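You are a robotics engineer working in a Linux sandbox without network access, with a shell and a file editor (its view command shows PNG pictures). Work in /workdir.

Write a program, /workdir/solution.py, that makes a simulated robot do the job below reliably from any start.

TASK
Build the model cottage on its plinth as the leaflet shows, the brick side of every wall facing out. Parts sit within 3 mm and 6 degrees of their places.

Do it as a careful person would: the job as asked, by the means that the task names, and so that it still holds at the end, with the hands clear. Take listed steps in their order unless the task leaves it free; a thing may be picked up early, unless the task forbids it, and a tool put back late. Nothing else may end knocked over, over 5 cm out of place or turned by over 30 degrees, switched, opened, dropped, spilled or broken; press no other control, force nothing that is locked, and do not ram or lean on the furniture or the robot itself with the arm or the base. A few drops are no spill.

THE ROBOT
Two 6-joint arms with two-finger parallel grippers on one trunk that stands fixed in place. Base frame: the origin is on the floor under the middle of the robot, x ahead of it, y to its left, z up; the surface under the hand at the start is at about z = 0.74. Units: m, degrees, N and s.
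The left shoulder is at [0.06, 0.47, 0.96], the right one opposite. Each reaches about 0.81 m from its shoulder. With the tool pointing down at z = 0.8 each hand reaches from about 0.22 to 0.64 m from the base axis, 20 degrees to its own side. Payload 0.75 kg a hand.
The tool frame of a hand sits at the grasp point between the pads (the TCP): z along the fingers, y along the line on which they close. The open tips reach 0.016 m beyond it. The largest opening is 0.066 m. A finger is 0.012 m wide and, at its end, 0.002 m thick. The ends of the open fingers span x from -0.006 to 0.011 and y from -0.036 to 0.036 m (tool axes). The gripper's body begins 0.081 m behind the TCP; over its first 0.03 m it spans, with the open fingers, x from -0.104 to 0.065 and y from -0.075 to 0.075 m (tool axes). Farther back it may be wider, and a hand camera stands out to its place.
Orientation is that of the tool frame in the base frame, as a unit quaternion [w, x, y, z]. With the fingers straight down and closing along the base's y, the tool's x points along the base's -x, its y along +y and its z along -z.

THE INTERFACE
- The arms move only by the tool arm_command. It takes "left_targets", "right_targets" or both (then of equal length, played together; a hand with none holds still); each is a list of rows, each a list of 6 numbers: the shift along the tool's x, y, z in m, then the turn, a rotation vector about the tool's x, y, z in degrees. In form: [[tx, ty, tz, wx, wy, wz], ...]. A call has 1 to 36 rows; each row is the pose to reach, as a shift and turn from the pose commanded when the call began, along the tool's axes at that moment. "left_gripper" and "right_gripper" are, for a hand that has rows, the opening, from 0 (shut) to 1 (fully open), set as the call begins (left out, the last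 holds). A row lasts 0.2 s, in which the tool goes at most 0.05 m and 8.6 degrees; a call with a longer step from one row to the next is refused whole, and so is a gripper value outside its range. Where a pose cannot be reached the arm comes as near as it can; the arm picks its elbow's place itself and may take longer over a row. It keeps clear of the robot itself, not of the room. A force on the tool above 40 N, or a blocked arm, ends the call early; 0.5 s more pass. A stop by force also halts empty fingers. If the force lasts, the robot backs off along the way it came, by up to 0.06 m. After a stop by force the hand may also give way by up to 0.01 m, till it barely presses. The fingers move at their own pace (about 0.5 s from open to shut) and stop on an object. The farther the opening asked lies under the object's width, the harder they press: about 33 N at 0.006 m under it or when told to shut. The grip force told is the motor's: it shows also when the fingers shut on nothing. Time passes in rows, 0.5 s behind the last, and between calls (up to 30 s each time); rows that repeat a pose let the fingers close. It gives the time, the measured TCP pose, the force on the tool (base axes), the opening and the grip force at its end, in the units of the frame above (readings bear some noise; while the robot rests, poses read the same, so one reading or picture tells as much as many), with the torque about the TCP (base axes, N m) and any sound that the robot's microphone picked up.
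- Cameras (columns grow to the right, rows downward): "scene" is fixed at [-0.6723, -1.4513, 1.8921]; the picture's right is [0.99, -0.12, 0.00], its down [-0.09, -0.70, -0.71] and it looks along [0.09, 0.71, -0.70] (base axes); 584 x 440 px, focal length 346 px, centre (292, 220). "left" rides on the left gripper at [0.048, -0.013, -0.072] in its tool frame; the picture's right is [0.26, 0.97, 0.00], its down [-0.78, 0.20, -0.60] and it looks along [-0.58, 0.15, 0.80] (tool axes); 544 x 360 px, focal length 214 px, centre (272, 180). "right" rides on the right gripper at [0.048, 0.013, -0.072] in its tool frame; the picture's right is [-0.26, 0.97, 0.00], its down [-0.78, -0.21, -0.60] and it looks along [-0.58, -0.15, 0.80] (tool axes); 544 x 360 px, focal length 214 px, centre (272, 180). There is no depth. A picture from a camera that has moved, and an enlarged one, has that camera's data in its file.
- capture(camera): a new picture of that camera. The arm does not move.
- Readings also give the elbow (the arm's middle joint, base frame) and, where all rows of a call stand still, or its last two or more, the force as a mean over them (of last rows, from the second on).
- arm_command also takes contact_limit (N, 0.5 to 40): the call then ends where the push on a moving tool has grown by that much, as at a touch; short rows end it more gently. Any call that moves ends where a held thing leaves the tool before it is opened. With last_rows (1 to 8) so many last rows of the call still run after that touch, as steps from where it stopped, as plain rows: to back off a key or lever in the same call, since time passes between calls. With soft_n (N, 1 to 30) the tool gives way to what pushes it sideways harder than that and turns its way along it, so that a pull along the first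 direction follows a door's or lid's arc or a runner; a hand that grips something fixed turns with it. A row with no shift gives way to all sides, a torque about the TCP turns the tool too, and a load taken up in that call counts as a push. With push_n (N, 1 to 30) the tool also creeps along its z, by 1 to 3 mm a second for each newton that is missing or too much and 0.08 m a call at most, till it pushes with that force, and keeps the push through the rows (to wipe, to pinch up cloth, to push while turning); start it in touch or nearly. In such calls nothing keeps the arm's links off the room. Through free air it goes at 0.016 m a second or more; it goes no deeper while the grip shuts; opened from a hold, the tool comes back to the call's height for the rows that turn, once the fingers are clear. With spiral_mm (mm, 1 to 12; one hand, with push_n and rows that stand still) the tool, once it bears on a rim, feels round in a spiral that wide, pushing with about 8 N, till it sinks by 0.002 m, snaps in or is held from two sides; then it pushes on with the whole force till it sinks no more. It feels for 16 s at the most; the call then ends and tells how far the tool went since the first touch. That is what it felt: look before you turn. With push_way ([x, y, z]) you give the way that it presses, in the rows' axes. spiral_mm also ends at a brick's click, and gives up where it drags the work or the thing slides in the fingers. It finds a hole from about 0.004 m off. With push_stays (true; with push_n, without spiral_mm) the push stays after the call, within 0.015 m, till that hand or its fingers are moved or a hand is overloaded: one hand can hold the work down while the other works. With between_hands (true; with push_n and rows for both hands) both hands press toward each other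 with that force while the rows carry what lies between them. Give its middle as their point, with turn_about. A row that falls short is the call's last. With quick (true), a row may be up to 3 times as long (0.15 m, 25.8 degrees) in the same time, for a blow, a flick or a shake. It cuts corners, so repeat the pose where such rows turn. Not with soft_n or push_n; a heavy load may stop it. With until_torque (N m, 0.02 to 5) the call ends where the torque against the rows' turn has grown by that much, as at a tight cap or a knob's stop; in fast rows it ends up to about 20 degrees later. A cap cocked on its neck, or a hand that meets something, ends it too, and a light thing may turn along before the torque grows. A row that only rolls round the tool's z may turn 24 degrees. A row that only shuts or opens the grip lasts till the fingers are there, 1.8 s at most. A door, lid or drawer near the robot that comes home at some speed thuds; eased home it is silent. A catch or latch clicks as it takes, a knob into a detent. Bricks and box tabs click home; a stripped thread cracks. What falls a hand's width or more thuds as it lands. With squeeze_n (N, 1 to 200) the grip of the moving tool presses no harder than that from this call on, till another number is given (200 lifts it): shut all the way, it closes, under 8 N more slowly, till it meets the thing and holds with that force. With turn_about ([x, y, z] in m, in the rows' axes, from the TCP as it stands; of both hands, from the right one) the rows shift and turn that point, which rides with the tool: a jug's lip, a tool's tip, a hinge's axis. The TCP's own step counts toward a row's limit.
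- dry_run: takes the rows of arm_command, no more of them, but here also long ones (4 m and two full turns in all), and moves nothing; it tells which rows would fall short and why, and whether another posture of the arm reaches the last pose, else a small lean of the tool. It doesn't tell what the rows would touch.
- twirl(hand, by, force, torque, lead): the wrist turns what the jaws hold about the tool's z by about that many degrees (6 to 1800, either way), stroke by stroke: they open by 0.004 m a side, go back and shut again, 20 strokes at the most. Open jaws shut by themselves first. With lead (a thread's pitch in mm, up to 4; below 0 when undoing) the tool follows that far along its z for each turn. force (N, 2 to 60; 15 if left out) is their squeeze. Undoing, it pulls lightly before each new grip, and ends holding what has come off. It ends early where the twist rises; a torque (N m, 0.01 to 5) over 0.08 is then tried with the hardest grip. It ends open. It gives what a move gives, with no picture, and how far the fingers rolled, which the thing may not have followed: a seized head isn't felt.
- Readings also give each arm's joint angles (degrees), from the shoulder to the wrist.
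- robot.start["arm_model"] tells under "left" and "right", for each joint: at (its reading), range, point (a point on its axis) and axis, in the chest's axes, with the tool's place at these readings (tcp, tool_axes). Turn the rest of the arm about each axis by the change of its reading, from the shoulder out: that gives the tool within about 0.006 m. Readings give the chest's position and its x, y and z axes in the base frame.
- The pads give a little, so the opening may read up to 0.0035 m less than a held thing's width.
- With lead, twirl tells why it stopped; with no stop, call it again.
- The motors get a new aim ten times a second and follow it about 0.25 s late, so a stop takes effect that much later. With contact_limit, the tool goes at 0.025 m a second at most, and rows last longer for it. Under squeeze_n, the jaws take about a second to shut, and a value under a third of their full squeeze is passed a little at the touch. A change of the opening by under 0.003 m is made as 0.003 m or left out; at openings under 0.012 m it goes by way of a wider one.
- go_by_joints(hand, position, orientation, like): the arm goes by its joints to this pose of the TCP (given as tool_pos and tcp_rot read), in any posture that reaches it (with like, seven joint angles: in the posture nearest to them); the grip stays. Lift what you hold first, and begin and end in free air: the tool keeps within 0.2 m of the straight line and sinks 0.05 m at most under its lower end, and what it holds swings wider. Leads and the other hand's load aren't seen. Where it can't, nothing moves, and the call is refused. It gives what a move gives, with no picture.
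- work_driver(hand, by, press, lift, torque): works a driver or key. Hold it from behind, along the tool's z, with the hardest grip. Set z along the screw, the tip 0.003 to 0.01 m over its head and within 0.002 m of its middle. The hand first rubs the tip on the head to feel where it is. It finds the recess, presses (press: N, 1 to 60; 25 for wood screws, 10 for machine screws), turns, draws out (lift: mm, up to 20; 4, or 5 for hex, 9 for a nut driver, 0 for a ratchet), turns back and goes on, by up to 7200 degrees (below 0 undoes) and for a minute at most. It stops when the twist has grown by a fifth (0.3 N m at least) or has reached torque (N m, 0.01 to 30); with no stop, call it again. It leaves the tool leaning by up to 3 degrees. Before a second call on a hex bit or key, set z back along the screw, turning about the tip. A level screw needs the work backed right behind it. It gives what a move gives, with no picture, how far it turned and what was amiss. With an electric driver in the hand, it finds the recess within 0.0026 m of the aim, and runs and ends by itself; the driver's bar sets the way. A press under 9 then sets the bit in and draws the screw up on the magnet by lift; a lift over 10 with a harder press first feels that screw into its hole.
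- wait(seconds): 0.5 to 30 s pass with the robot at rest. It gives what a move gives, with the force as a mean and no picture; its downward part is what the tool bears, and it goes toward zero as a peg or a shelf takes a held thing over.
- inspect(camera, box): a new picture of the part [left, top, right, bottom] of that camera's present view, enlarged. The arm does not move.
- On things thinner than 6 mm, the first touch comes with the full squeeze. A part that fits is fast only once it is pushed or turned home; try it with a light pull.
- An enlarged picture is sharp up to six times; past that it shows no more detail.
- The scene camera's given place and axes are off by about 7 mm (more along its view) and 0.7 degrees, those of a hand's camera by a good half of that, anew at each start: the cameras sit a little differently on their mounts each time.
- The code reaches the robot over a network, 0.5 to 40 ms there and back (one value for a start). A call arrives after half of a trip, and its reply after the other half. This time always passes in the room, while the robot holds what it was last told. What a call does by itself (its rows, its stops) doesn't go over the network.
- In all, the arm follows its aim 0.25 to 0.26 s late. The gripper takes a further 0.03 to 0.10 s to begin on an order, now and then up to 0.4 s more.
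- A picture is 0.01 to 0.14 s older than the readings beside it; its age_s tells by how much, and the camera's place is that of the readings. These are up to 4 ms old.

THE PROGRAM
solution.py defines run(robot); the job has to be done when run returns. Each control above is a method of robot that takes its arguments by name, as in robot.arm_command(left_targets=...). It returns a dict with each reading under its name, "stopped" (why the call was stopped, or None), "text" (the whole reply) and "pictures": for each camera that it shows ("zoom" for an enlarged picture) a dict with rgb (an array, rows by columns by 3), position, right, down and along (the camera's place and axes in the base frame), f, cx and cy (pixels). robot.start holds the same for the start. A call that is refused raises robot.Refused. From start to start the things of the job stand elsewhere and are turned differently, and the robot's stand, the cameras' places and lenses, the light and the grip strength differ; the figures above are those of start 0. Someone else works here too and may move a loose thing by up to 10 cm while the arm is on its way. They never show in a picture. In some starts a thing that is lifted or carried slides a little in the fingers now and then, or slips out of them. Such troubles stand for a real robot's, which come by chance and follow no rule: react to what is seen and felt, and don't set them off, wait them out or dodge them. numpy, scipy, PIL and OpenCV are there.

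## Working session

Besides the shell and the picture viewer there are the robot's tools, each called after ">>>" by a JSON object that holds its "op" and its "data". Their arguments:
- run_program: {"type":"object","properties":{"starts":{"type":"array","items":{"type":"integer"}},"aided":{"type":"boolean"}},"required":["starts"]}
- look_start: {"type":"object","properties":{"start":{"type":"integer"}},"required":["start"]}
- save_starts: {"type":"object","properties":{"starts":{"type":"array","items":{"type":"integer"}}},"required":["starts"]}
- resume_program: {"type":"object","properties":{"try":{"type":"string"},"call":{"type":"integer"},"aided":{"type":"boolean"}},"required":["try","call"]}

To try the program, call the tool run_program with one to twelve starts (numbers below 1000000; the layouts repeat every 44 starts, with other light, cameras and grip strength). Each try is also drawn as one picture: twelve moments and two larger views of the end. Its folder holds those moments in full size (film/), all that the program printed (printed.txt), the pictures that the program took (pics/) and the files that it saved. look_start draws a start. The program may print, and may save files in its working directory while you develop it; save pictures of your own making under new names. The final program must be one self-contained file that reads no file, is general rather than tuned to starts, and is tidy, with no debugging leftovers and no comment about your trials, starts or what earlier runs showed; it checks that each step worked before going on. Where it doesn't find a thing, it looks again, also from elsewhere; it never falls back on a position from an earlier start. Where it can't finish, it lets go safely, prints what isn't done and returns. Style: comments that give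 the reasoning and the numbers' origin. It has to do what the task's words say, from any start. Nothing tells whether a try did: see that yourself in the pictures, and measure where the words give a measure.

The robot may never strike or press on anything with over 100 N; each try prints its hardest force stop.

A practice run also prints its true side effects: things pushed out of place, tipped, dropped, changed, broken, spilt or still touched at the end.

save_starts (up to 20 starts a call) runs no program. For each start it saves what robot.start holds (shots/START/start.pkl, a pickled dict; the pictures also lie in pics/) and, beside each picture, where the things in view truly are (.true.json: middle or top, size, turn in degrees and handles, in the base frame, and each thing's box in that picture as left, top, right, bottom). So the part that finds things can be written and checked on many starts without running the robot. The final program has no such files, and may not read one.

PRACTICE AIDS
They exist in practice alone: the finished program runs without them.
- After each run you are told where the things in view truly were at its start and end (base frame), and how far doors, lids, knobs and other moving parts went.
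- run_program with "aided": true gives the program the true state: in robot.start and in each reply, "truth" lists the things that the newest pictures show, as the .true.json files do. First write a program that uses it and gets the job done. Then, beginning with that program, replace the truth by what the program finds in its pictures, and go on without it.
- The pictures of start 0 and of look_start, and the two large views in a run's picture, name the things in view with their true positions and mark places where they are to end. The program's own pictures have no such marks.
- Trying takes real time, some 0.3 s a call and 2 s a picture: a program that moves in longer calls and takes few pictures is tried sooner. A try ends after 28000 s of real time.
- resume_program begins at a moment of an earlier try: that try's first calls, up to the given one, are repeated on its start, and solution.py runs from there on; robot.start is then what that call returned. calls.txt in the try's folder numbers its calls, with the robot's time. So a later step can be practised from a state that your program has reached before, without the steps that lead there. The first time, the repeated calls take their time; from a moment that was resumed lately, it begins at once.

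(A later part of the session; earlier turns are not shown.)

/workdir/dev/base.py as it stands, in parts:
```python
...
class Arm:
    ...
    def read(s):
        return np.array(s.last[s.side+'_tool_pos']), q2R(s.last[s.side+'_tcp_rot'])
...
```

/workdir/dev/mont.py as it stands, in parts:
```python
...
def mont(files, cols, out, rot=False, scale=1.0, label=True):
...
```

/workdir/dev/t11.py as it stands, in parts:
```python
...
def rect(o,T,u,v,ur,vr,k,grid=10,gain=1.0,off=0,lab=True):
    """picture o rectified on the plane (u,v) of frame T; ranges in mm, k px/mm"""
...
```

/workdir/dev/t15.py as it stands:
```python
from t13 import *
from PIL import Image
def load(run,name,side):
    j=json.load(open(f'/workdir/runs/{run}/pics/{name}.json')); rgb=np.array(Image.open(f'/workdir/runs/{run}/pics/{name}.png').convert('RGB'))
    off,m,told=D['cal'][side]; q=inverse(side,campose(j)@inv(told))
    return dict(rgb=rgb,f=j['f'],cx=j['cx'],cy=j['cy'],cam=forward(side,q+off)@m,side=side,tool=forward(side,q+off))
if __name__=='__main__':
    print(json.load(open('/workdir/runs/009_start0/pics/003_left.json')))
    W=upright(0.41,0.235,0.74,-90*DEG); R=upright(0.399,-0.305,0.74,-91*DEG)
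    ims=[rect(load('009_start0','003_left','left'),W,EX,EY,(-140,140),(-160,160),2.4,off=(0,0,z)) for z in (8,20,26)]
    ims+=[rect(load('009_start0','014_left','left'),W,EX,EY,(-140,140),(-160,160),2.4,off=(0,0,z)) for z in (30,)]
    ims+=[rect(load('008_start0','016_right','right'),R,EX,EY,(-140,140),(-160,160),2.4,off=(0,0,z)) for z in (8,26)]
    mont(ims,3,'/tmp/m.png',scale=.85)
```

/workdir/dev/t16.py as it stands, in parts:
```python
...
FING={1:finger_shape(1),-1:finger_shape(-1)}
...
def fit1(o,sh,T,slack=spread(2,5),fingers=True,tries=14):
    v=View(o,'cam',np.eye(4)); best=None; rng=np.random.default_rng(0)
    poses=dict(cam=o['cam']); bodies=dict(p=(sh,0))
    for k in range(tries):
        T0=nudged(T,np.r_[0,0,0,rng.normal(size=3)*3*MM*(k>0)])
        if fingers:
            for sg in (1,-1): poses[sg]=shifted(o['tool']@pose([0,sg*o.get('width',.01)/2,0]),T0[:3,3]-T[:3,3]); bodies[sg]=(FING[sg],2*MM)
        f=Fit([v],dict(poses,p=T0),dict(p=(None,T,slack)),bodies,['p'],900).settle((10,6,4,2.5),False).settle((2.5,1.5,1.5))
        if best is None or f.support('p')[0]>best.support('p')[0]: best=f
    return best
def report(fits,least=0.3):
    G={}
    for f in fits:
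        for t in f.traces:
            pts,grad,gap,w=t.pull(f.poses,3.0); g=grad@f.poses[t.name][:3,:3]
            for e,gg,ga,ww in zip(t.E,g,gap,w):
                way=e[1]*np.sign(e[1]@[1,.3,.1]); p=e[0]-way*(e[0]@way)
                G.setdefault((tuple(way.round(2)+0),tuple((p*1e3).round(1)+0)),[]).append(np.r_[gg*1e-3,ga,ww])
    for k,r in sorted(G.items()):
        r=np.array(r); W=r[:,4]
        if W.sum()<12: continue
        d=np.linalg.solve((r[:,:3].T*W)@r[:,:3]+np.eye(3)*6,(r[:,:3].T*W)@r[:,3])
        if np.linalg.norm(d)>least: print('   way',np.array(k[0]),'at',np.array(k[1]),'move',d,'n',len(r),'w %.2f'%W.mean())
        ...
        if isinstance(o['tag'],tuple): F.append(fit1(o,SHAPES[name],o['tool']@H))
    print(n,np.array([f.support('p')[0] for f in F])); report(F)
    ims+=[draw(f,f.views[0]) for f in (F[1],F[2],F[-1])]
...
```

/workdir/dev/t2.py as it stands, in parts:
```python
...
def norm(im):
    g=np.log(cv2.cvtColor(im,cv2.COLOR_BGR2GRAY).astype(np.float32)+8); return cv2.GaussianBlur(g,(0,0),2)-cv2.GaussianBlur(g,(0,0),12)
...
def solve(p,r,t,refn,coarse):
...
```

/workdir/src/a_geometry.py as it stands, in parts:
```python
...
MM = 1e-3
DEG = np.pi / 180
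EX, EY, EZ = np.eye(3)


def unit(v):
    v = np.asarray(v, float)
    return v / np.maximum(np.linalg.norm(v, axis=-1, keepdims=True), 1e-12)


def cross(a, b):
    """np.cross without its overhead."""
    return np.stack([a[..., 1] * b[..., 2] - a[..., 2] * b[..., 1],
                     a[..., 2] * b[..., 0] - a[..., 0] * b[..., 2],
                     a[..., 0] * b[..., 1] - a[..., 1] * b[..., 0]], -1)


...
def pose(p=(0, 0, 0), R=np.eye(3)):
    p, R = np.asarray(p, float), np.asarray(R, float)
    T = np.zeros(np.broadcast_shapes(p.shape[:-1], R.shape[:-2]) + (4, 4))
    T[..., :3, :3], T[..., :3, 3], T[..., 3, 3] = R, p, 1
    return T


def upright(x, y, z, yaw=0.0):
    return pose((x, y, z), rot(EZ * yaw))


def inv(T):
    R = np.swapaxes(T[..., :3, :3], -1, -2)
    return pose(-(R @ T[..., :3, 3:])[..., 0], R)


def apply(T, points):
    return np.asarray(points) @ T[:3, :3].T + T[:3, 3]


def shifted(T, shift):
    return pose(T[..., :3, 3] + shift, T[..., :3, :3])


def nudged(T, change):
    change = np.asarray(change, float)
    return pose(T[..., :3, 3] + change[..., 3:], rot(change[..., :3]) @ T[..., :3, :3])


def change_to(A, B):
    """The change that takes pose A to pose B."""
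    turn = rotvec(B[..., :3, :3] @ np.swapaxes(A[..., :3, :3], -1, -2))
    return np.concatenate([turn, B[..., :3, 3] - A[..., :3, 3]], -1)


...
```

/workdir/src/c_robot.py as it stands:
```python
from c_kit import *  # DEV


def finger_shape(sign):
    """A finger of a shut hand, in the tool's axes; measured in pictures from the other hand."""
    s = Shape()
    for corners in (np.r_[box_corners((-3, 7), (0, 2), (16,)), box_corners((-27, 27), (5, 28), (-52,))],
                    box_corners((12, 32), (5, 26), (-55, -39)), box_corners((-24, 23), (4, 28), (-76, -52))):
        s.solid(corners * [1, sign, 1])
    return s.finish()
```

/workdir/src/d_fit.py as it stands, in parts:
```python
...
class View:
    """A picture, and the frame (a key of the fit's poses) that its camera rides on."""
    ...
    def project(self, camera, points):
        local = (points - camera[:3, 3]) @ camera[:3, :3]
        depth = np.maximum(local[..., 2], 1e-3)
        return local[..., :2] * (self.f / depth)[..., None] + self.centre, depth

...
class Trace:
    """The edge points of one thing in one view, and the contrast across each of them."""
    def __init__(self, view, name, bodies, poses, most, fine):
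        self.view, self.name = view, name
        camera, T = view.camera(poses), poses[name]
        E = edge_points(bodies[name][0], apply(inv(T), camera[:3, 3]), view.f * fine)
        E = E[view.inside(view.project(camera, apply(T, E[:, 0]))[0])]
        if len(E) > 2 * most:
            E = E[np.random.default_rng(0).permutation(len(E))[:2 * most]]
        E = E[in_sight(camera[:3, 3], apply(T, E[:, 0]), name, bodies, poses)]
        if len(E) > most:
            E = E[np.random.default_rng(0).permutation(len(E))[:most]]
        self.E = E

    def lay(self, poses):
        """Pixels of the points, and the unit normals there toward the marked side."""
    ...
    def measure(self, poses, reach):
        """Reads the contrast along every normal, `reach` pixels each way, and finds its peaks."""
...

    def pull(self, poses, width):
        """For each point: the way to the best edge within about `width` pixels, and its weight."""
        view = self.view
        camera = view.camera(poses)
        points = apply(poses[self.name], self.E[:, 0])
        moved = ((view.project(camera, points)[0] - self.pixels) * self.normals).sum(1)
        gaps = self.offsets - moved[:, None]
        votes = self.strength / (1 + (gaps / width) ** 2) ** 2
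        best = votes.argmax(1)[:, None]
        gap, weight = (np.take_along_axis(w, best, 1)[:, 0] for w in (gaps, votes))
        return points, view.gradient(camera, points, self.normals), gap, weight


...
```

View /tmp/m.png

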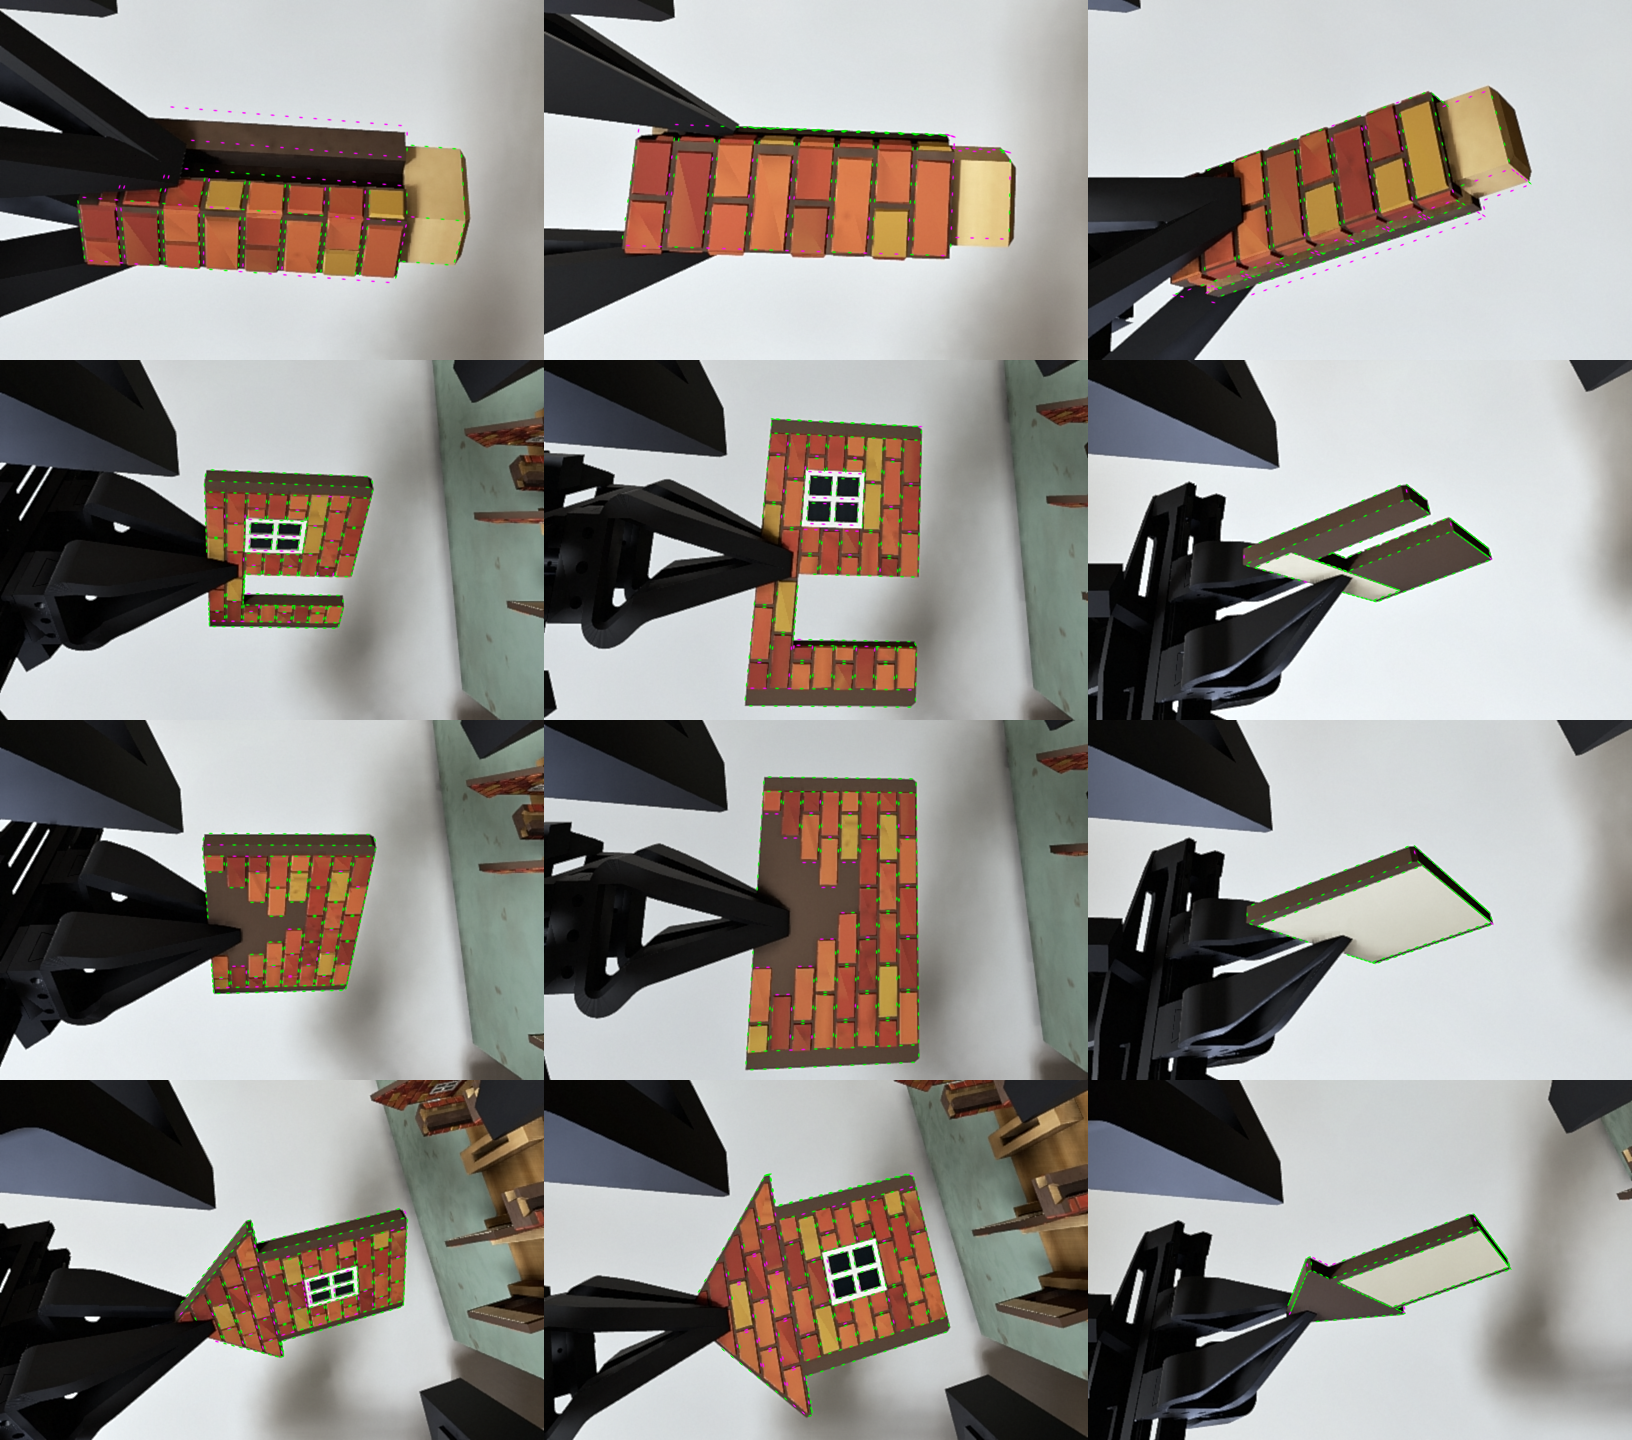

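```bash
cd /workdir; python3 - <<'E'
s=open('/workdir/src/d_fit.py').read()
a=s.index('    def pull(self'); 
s=s[:a]+'''    def best_edges(self, moved, width):
        """For points that have moved so far along their normals (one row of them each): the way
        to the best edge within about `width` pixels, and its weight."""
        gaps = self.offsets[:, None] - moved[:, :, None]
        votes = self.strength[:, None] / (1 + (gaps / width) ** 2) ** 2
        best = votes.argmax(2)[:, :, None]
        return [np.take_along_axis(w, best, 2)[:, :, 0] for w in (gaps, votes)]

    def pull(self, poses, width):
        """The points, their pixels per metre, the ways to their edges and the weights of these."""
        view = self.view
        camera = view.camera(poses)
        points = apply(poses[self.name], self.E[:, 0])
        moved = ((view.project(camera, points)[0] - self.pixels) * self.normals).sum(1)
        gap, weight = self.best_edges(moved[:, None], width)
        return points, view.gradient(camera, points, self.normals), gap[:, 0], weight[:, 0]


def skew(v):
    return np.array([[0, -v[2], v[1]], [v[2], 0, -v[0]], [-v[1], v[0], 0]])


def variance(gradient, width):
    """Neighbouring points err alike, so each counts as good to a pixel and 0.25 mm only."""
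    return max(1.0, width / 2) ** 2 + (gradient ** 2).sum(1) * (0.25 * MM) ** 2


class Fit:
    """Gauss-Newton fit of the poses of hands and things to pictures and to what is known beforehand.

    priors: name -> (parent or None, pose in the parent, six deviations along the pose's own axes).
    A frame without a prior stays where it is. bodies: name -> (shape, margin for hiding)."""

    def __init__(self, views, poses, priors, bodies, traced, most=350):
        self.views, self.poses, self.priors, self.bodies = views, dict(poses), priors, bodies
        self.traced, self.most = traced, most
        self.slot = {name: slice(6 * i, 6 * i + 6) for i, name in enumerate(priors)}
        self.traces, self.cov = [], None

    def trace(self, fine):
        traces = (Trace(v, n, self.bodies, self.poses, self.most, fine) for v in self.views for n in self.traced)
        self.traces = [t for t in traces if len(t.E) >= 4]

    def prior_terms(self):
        n = 6 * len(self.slot)
        H, g, cost = np.zeros((n, n)), np.zeros(n), 0.0
        for name, (parent, mean, sigma) in self.priors.items():
            T = self.poses[name]
            expected = mean if parent is None else self.poses[parent] @ mean
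            J = np.zeros((6, n))
            J[:, self.slot[name]] = np.eye(6)
            if parent in self.slot:
                J[:, self.slot[parent]] = -np.eye(6)
                J[3:, self.slot[parent]][:, :3] = skew(T[:3, 3] - self.poses[parent][:3, 3])
            W = np.kron(np.eye(2), expected[:3, :3].T) / sigma[:, None]
            J, r = W @ J, W @ change_to(T, expected)
            H, g, cost = H + J.T @ J, g + J.T @ r, cost + r @ r
        return H, g, cost

    def jacobian(self, trace, points, gradient):
        J = np.zeros((len(points), 6 * len(self.slot)))
        for frame, sign in ((trace.name, 1), (trace.view.frame, -1)):
            if frame in self.slot:
                J[:, self.slot[frame]] += sign * np.c_[cross(points - self.poses[frame][:3, 3], gradient), gradient]
        return J

    def move(self, change):
        for name, slot in self.slot.items():
            self.poses[name] = nudged(self.poses[name], change[slot])
        return self

    def settle(self, widths=(2.5, 1.5), fine=True):
        self.trace(fine)
        for width in widths:
            for trace in self.traces:
                trace.measure(self.poses, int(2 * width + 3))
            for _ in range(3):
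                H, g, _ = self.prior_terms()
                for trace in self.traces:
                    points, gradient, gap, weight = trace.pull(self.poses, width)
                    J, weight = self.jacobian(trace, points, gradient), weight / variance(gradient, width)
                    H, g = H + J.T @ (J * weight[:, None]), g + J.T @ (weight * gap)
                self.cov = np.linalg.inv(H)
                self.move(self.cov @ g)
        return self

    def hunt(self, starts=150, finalists=4):
        """Settles from many starts at once, since parallel edges make false hollows. The starts run
        on the contrasts read once along the present normals; the best few are then fitted in full."""
        self.trace(fine=False)
        if not self.traces:
            return self.settle()
        H, g, _ = self.prior_terms()
        changes = RANDOM.normal(size=(starts, len(g))) @ np.linalg.cholesky(np.linalg.inv(H)).T
        changes *= np.linspace(0, 1.6, starts)[:, None]
        terms = []
        for trace in self.traces:
            points = apply(self.poses[trace.name], trace.E[:, 0])
            gradient = trace.view.gradient(trace.view.camera(self.poses), points, trace.lay(self.poses)[1])
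            J = self.jacobian(trace, points, gradient)
            reach = int(min(45, np.percentile(np.abs(J @ changes.T), 97) + 5))
            trace.measure(self.poses, reach)
            terms.append((trace, J, gradient, np.arange(-reach - 5, reach + 6)))
        for width, rounds in ((4, 3), (2, 3)):
            tables = [trace.best_edges(steps + np.zeros((len(J), 1)), width) for trace, J, _, steps in terms]
            for _ in range(rounds):
                Hs, gs = H + np.zeros((starts, 1, 1)), g - changes @ H
                score = changes @ g - 0.5 * ((changes @ H) * changes).sum(1)
                for (trace, J, gradient, steps), (gaps, votes) in zip(terms, tables):
                    moved = changes @ J.T
                    at = np.arange(len(J)), np.clip(np.rint(moved).astype(int) - steps[0], 0, len(steps) - 1)
                    weight = votes[at] / variance(gradient, width)
                    Hs = Hs + (weight @ (J[:, :, None] * J[:, None]).reshape(len(J), -1)).reshape(Hs.shape)
                    gs, score = gs + (weight * (gaps[at] + steps[at[1]] - moved)) @ J, score + votes[at].sum(1)
                changes = changes + np.linalg.solve(Hs, gs[:, :, None])[:, :, 0]
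        shifts, chosen = changes @ np.concatenate([J for _, J, _, _ in terms]).T, []
        for i in np.argsort(-score):
            if len(chosen) < finalists and all(np.abs(shifts[i] - shifts[k]).mean() > 2 for k in chosen):
                chosen.append(i)
        fits = [Fit(self.views, self.poses, self.priors, self.bodies, self.traced, self.most).move(changes[i])
                .settle((3,), fine=False).settle() for i in chosen]
        return max(fits, key=Fit.merit)

    def merit(self):
        """The mean support of all things, less what the fit costs against the priors."""
        votes = [self.support(name) for name in self.traced]
        return (sum(s * n for s, n in votes) - 0.5 * self.prior_terms()[2]) / (sum(n for _, n in votes) + 10)

    def support(self, name, frame=None):
        """The share of a thing's edge points that lie on an edge, and how many are in sight.
        Points on the pattern and on the body weigh the same together, however many there are."""
        traces = [t for t in self.traces if t.name == name and frame in (None, t.view.frame)]
        if not traces:
            return 0.0, 0
        weights = np.concatenate([t.pull(self.poses, 1.8)[3] for t in traces])
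        return float(weights.mean()), len(weights)

    def deviation(self, name):
        return np.sqrt(np.diag(self.cov)[self.slot[name]])
'''
s=s.replace('''
        Points on the pattern and on the body weigh the same together, however many there are."""''','"""')
s=s.replace('np.random.default_rng(0).permutation','RANDOM.permutation')
open('/workdir/src/d_fit.py','w').write(s)
s=open('/workdir/src/a_geometry.py').read()
s=s.replace('EX, EY, EZ = np.eye(3)\n','EX, EY, EZ = np.eye(3)\nRANDOM = np.random.default_rng(0)\n')
open('/workdir/src/a_geometry.py','w').write(s)
s=open('/workdir/dev/t16.py').read()
a=s.index('    for k in range(tries)'); b=s.index('def report')
s=s[:a]+'''    if fingers:
        for sg in (1,-1): poses[sg]=o['tool']@pose([0,sg*o.get('width',.01)/2,0]); bodies[sg]=(FING[sg],3*MM)
    return Fit([v],dict(poses,p=T),dict(p=(None,T,slack)),bodies,['p'],700).hunt()
'''+s[b:]
s=s.replace("    print(n,np","    print(time.process_time(),n,np")
open('/workdir/dev/t16.py','w').write(s)
E
OMP_NUM_THREADS=1 python3 dev/t16.py pier door stack lamp pot roof; python3 -c "
import cv2; cv2.imwrite('/tmp/m.png',cv2.resize(cv2.imread('/tmp/m.png'),None,fx=.85,fy=.85,interpolation=cv2.INTER_AREA))"
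```

```text
2.247906182 pier [0.5  0.51 0.58 0.52 0.55 0.55 0.52 0.48]
   way [0. 0. 1.] at [12. 12.  0.] move [-0.26 -0.18  0.  ] n 93 w 0.35
   way [0. 1. 0.] at [-12.5   0.   36.5] move [0.13 0.   0.34] n 18 w 0.69
   way [0. 1. 0.] at [-12.   0.   0.] move [ 0.33 -0.02  0.06] n 29 w 0.68
   way [1. 0. 0.] at [  0.  -12.5   9.5] move [0.02 0.3  0.24] n 24 w 0.66
   way [1. 0. 0.] at [  0.  -12.5  18.5] move [0.02 0.26 0.2 ] n 24 w 0.72
   way [1. 0. 0.] at [  0.  -12.5  36.5] move [ 0.01 -0.11  0.31] n 24 w 0.58
   way [1. 0. 0.] at [  0.   -9.  -13.5] move [ 0.01 -0.25 -0.17] n 25 w 0.50
2.945898441 door [0.91 0.93 0.85 0.69 0.75 0.85 0.65]
   way [0. 0. 1.] at [-9.8 -2.8  0. ] move [-0.29 -0.18 -0.  ] n 34 w 0.52
   way [0. 0. 1.] at [ 2.  -2.8  0. ] move [ 0.07 -0.3   0.  ] n 30 w 0.72
3.848292865 stack [0.45 0.57 0.64 0.56 0.54 0.55 0.56]
   way [0. 1. 0.] at [-11.3   0.    0. ] move [ 0.4  -0.01  0.04] n 28 w 0.62
   way [0. 1. 0.] at [11.3  0.   0. ] move [-0.46 -0.   -0.13] n 21 w 0.61
   way [1. 0. 0.] at [ 0.  11.3  0. ] move [ 0.01 -0.4  -0.04] n 30 w 0.77
   way [1. 0. 0.] at [ 0.  11.5  8.5] move [ 0.   -0.18 -0.35] n 20 w 0.67
   way [1. 0. 0.] at [ 0.  11.5 17.5] move [ 0.   -0.05 -0.39] n 20 w 0.62
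   way [1. 0. 0.] at [ 0.  11.5 26.5] move [ 0.   -0.19 -0.28] n 20 w 0.70
   way [1. 0. 0.] at [ 0.  11.5 35.5] move [ 0.   -0.03 -0.35] n 20 w 0.67
   way [1. 0. 0.] at [ 0.  11.5 36.5] move [ 0.   -0.16  0.27] n 20 w 0.81
   way [1. 0. 0.] at [ 0.  11.5 54.5] move [ 0.   -0.08  0.33] n 20 w 0.79
   way [1. 0. 0.] at [ 0.  11.5 71.5] move [ 0.   -0.22 -0.31] n 20 w 0.64
   way [1. 0. 0.] at [ 0.  11.5 98.5] move [ 0.   -0.2  -0.25] n 20 w 0.72
   way [1. 0. 0.] at [  0.   11.5 107.5] move [ 0.01 -0.27 -0.14] n 20 w 0.66
   way [1. 0. 0.] at [  0.   11.5 108.5] move [ 0.   -0.14  0.28] n 20 w 0.82
   way [1. 0. 0.] at [  0.   11.5 116.5] move [ 0.   -0.2  -0.24] n 20 w 0.68
   way [1. 0. 0.] at [  0.   11.5 125.5] move [ 0.   -0.2  -0.31] n 20 w 0.61
   way [1. 0. 0.] at [  0.   11.5 134.5] move [ 0.01 -0.28 -0.23] n 17 w 0.75
4.668610723 lamp [0.86 0.83 0.71 0.81 0.83 0.69 0.68]
5.22303159 pot [0.96 0.85 0.93 0.69 0.91 0.84 0.85]
6.161673383 roof [0.62 0.62 0.61 0.6  0.62 0.68 0.69]
   way [ 0.    0.75 -0.66] at [-86.   31.1  35.7] move [-0.16  0.17  0.19] n 43 w 0.58
   way [1. 0. 0.] at [  0.  -68.    3.6] move [-0.    0.08  0.42] n 82 w 0.62
   way [1. 0. 0.] at [ 0.  -5.  58.5] move [-0.    0.36  0.08] n 111 w 0.83
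   way [1. 0. 0.] at [ 0. -5. 70.] move [ 0.   -0.53 -0.28] n 51 w 0.70
   way [1. 0. 0.] at [ 0.   5.  58.5] move [-0.01 -0.33 -0.01] n 161 w 0.83
   way [1. 0. 0.] at [ 0.  5. 70.] move [ 0.    0.8  -0.34] n 71 w 0.68
   way [1. 0. 0.] at [ 0.  68.   3.6] move [ 0.   -0.12  0.55] n 111 w 0.63
```

View /tmp/m.png

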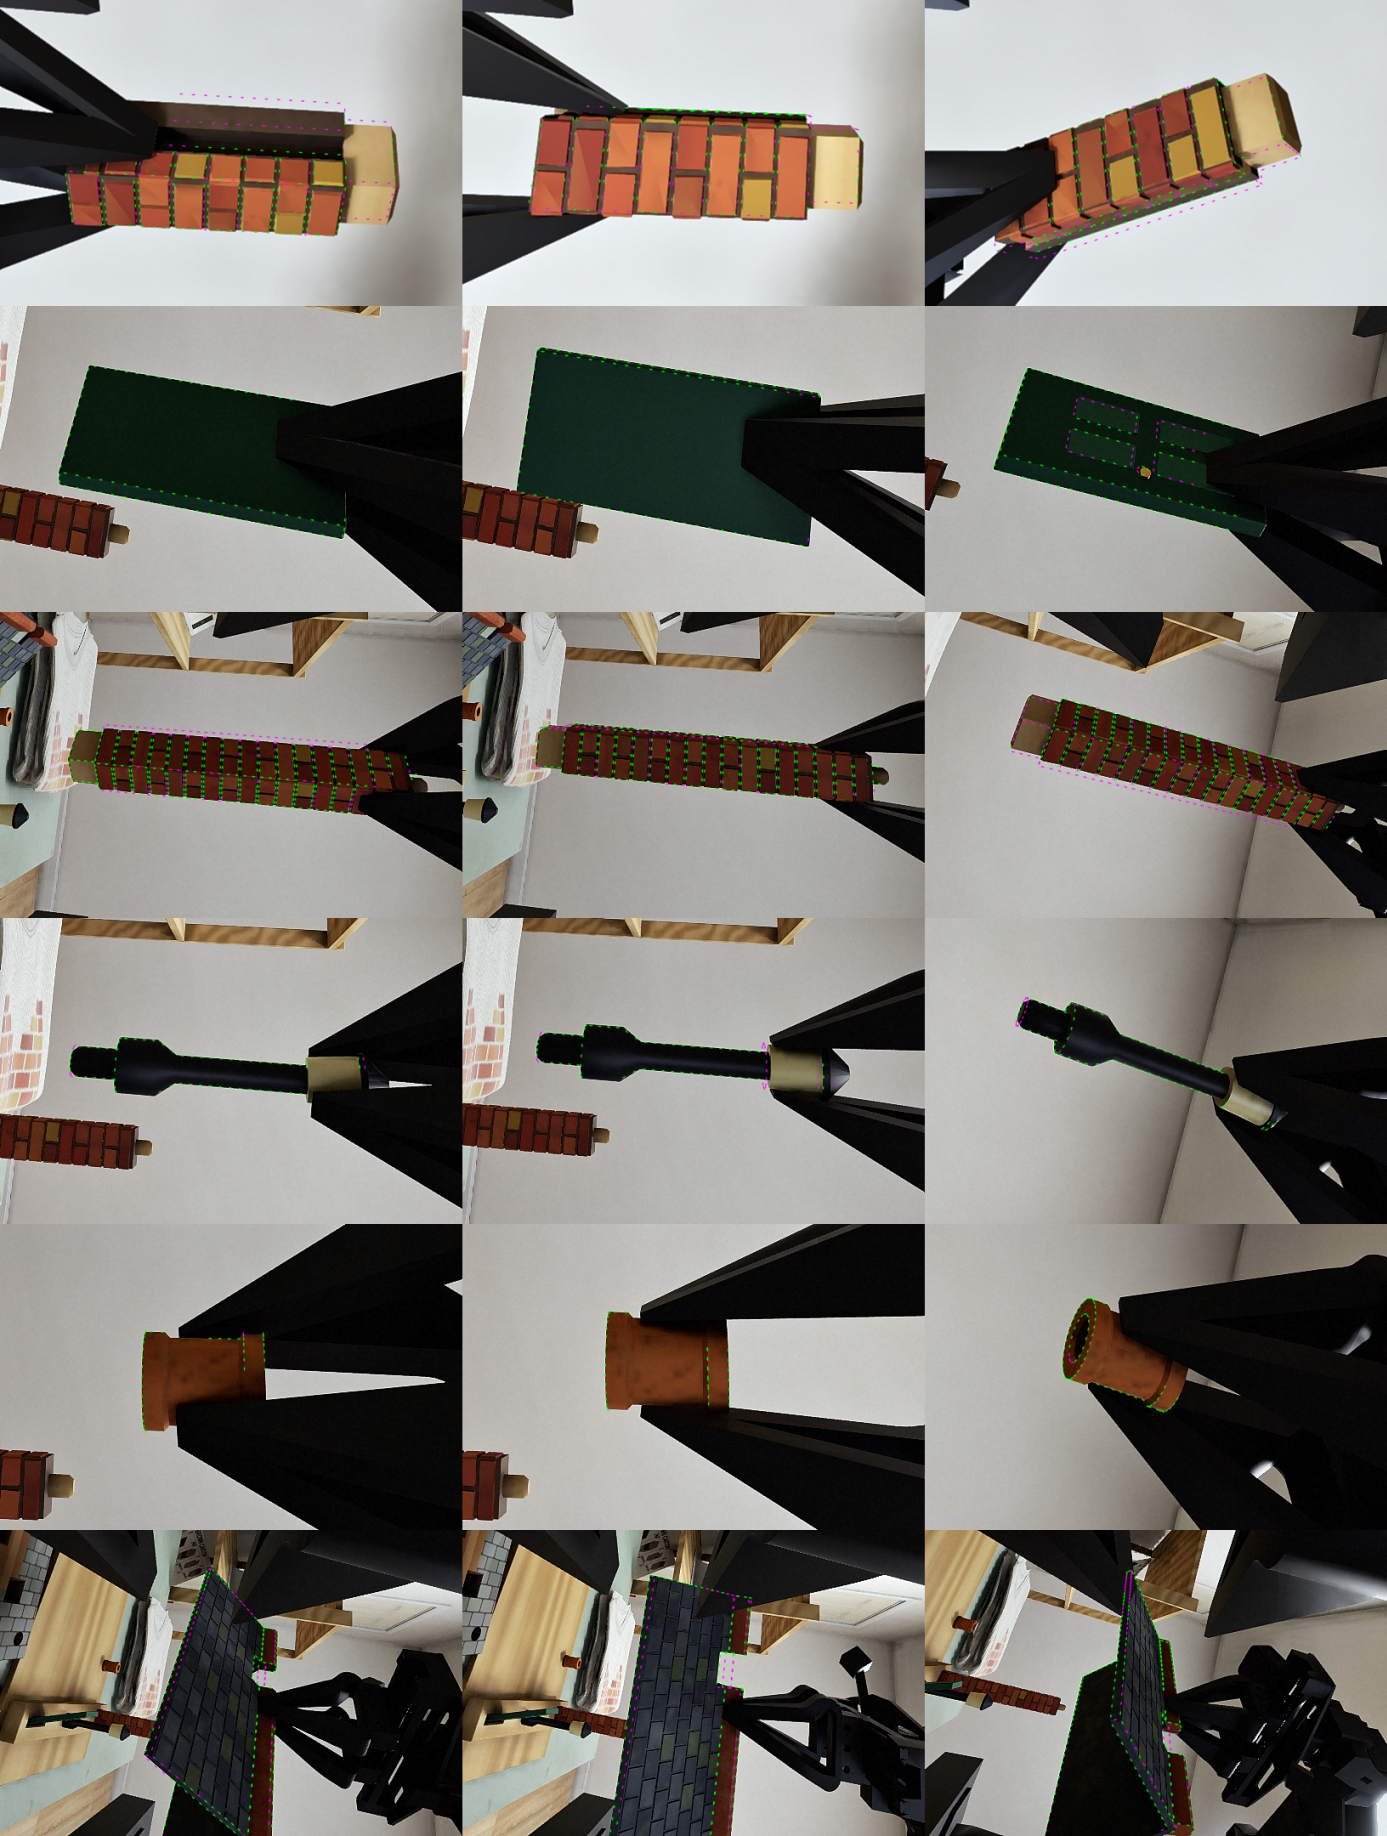

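```bash
cd /workdir; cat > dev/t17.py <<'E'
from t16 import *
ims=[]
for n in('pier','stack'):
  for o in get(n):
    if isinstance(o['tag'],tuple) and o['tag'][0]==0:
        e=apply(inv(o['tool']),o['cam'][:3,3]); u=unit(np.cross(-e*[1,1,0],-EZ)); V=View(o,'c',np.eye(4)); r=[]
        for z in ((np.arange(30,64,.5),np.arange(72,79,.5)) if n=='pier' else (np.arange(30,120,.5),np.arange(152,159,.5))):
            a,b=np.meshgrid(np.arange(-30,30,.05),z); m=V.project(o['cam'],apply(o['tool'],(a[...,None]*u+b[...,None]*EZ)*MM))[0].astype(np.float32)
            im=cv2.remap(o['rgb'].astype(np.float32),m,None,cv2.INTER_LINEAR,borderMode=cv2.BORDER_REPLICATE)[...,2]
            w=[]
            for row in im:
                g=np.gradient(row); k=np.flatnonzero(row<0.8*row[:30].mean())
                if len(k): 
                    lo=k[0]-15+np.argmin(g[k[0]-15:k[0]+15]); hi=k[-1]-15+np.argmax(g[k[-1]-15:k[-1]+15]); w.append((hi-lo)*.05)
            r.append(np.percentile(w,[10,50,90]) if w else 0)
        az=np.arctan2(e[1],e[0]); c=abs(np.cos(az))+abs(np.sin(az))
        print(n,round(az/DEG),'dist',round(np.linalg.norm(e[:2])*1e3),'body/c',r[0]/c,'tenon/c',r[1]/c)
T=upright(0.374,0.15,0.838,-90*DEG); o=load('009_start0','004_zoom','left')
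ims=[rect(o,T,EX,EY,(-22,22),(-22,22),18,grid=2,gain=.6)]
o=load('009_start0','005_zoom','left'); ims.append(rect(o,shifted(T,[.072,0,0]),EX,EY,(-22,22),(-22,22),18,grid=2,gain=.6))
mont(ims,2,'/tmp/m.png')
E
OMP_NUM_THREADS=1 python3 dev/t17.py
```

```text
pier -101 dist 253 body/c [22.86 23.56 23.98] tenon/c [2.47 2.66 2.72]
pier -57 dist 253 body/c [22.73 22.99 23.14] tenon/c [18.26 18.3  18.43]
pier -12 dist 253 body/c [22.95 23.22 23.54] tenon/c [ 2.62  2.7  13.84]
pier 78 dist 252 body/c [22.95 23.47 23.66] tenon/c [2.46 2.55 2.64]
pier 168 dist 254 body/c [22.53 22.88 23.13] tenon/c [ 2.59  2.71 13.52]
stack 101 dist 307 body/c [20.9  21.46 21.89] tenon/c [18.03 18.22 30.33]
stack 145 dist 307 body/c [20.38 20.81 21.1 ] tenon/c [17.83 18.12 28.4 ]
stack -169 dist 309 body/c [20.45 21.09 21.44] tenon/c [17.48 26.   35.36]
stack -79 dist 307 body/c [20.68 21.28 21.66] tenon/c [23.48 36.67 42.14]
stack 12 dist 308 body/c [21.1  21.7  22.03] tenon/c [18.28 18.33 18.52]
```

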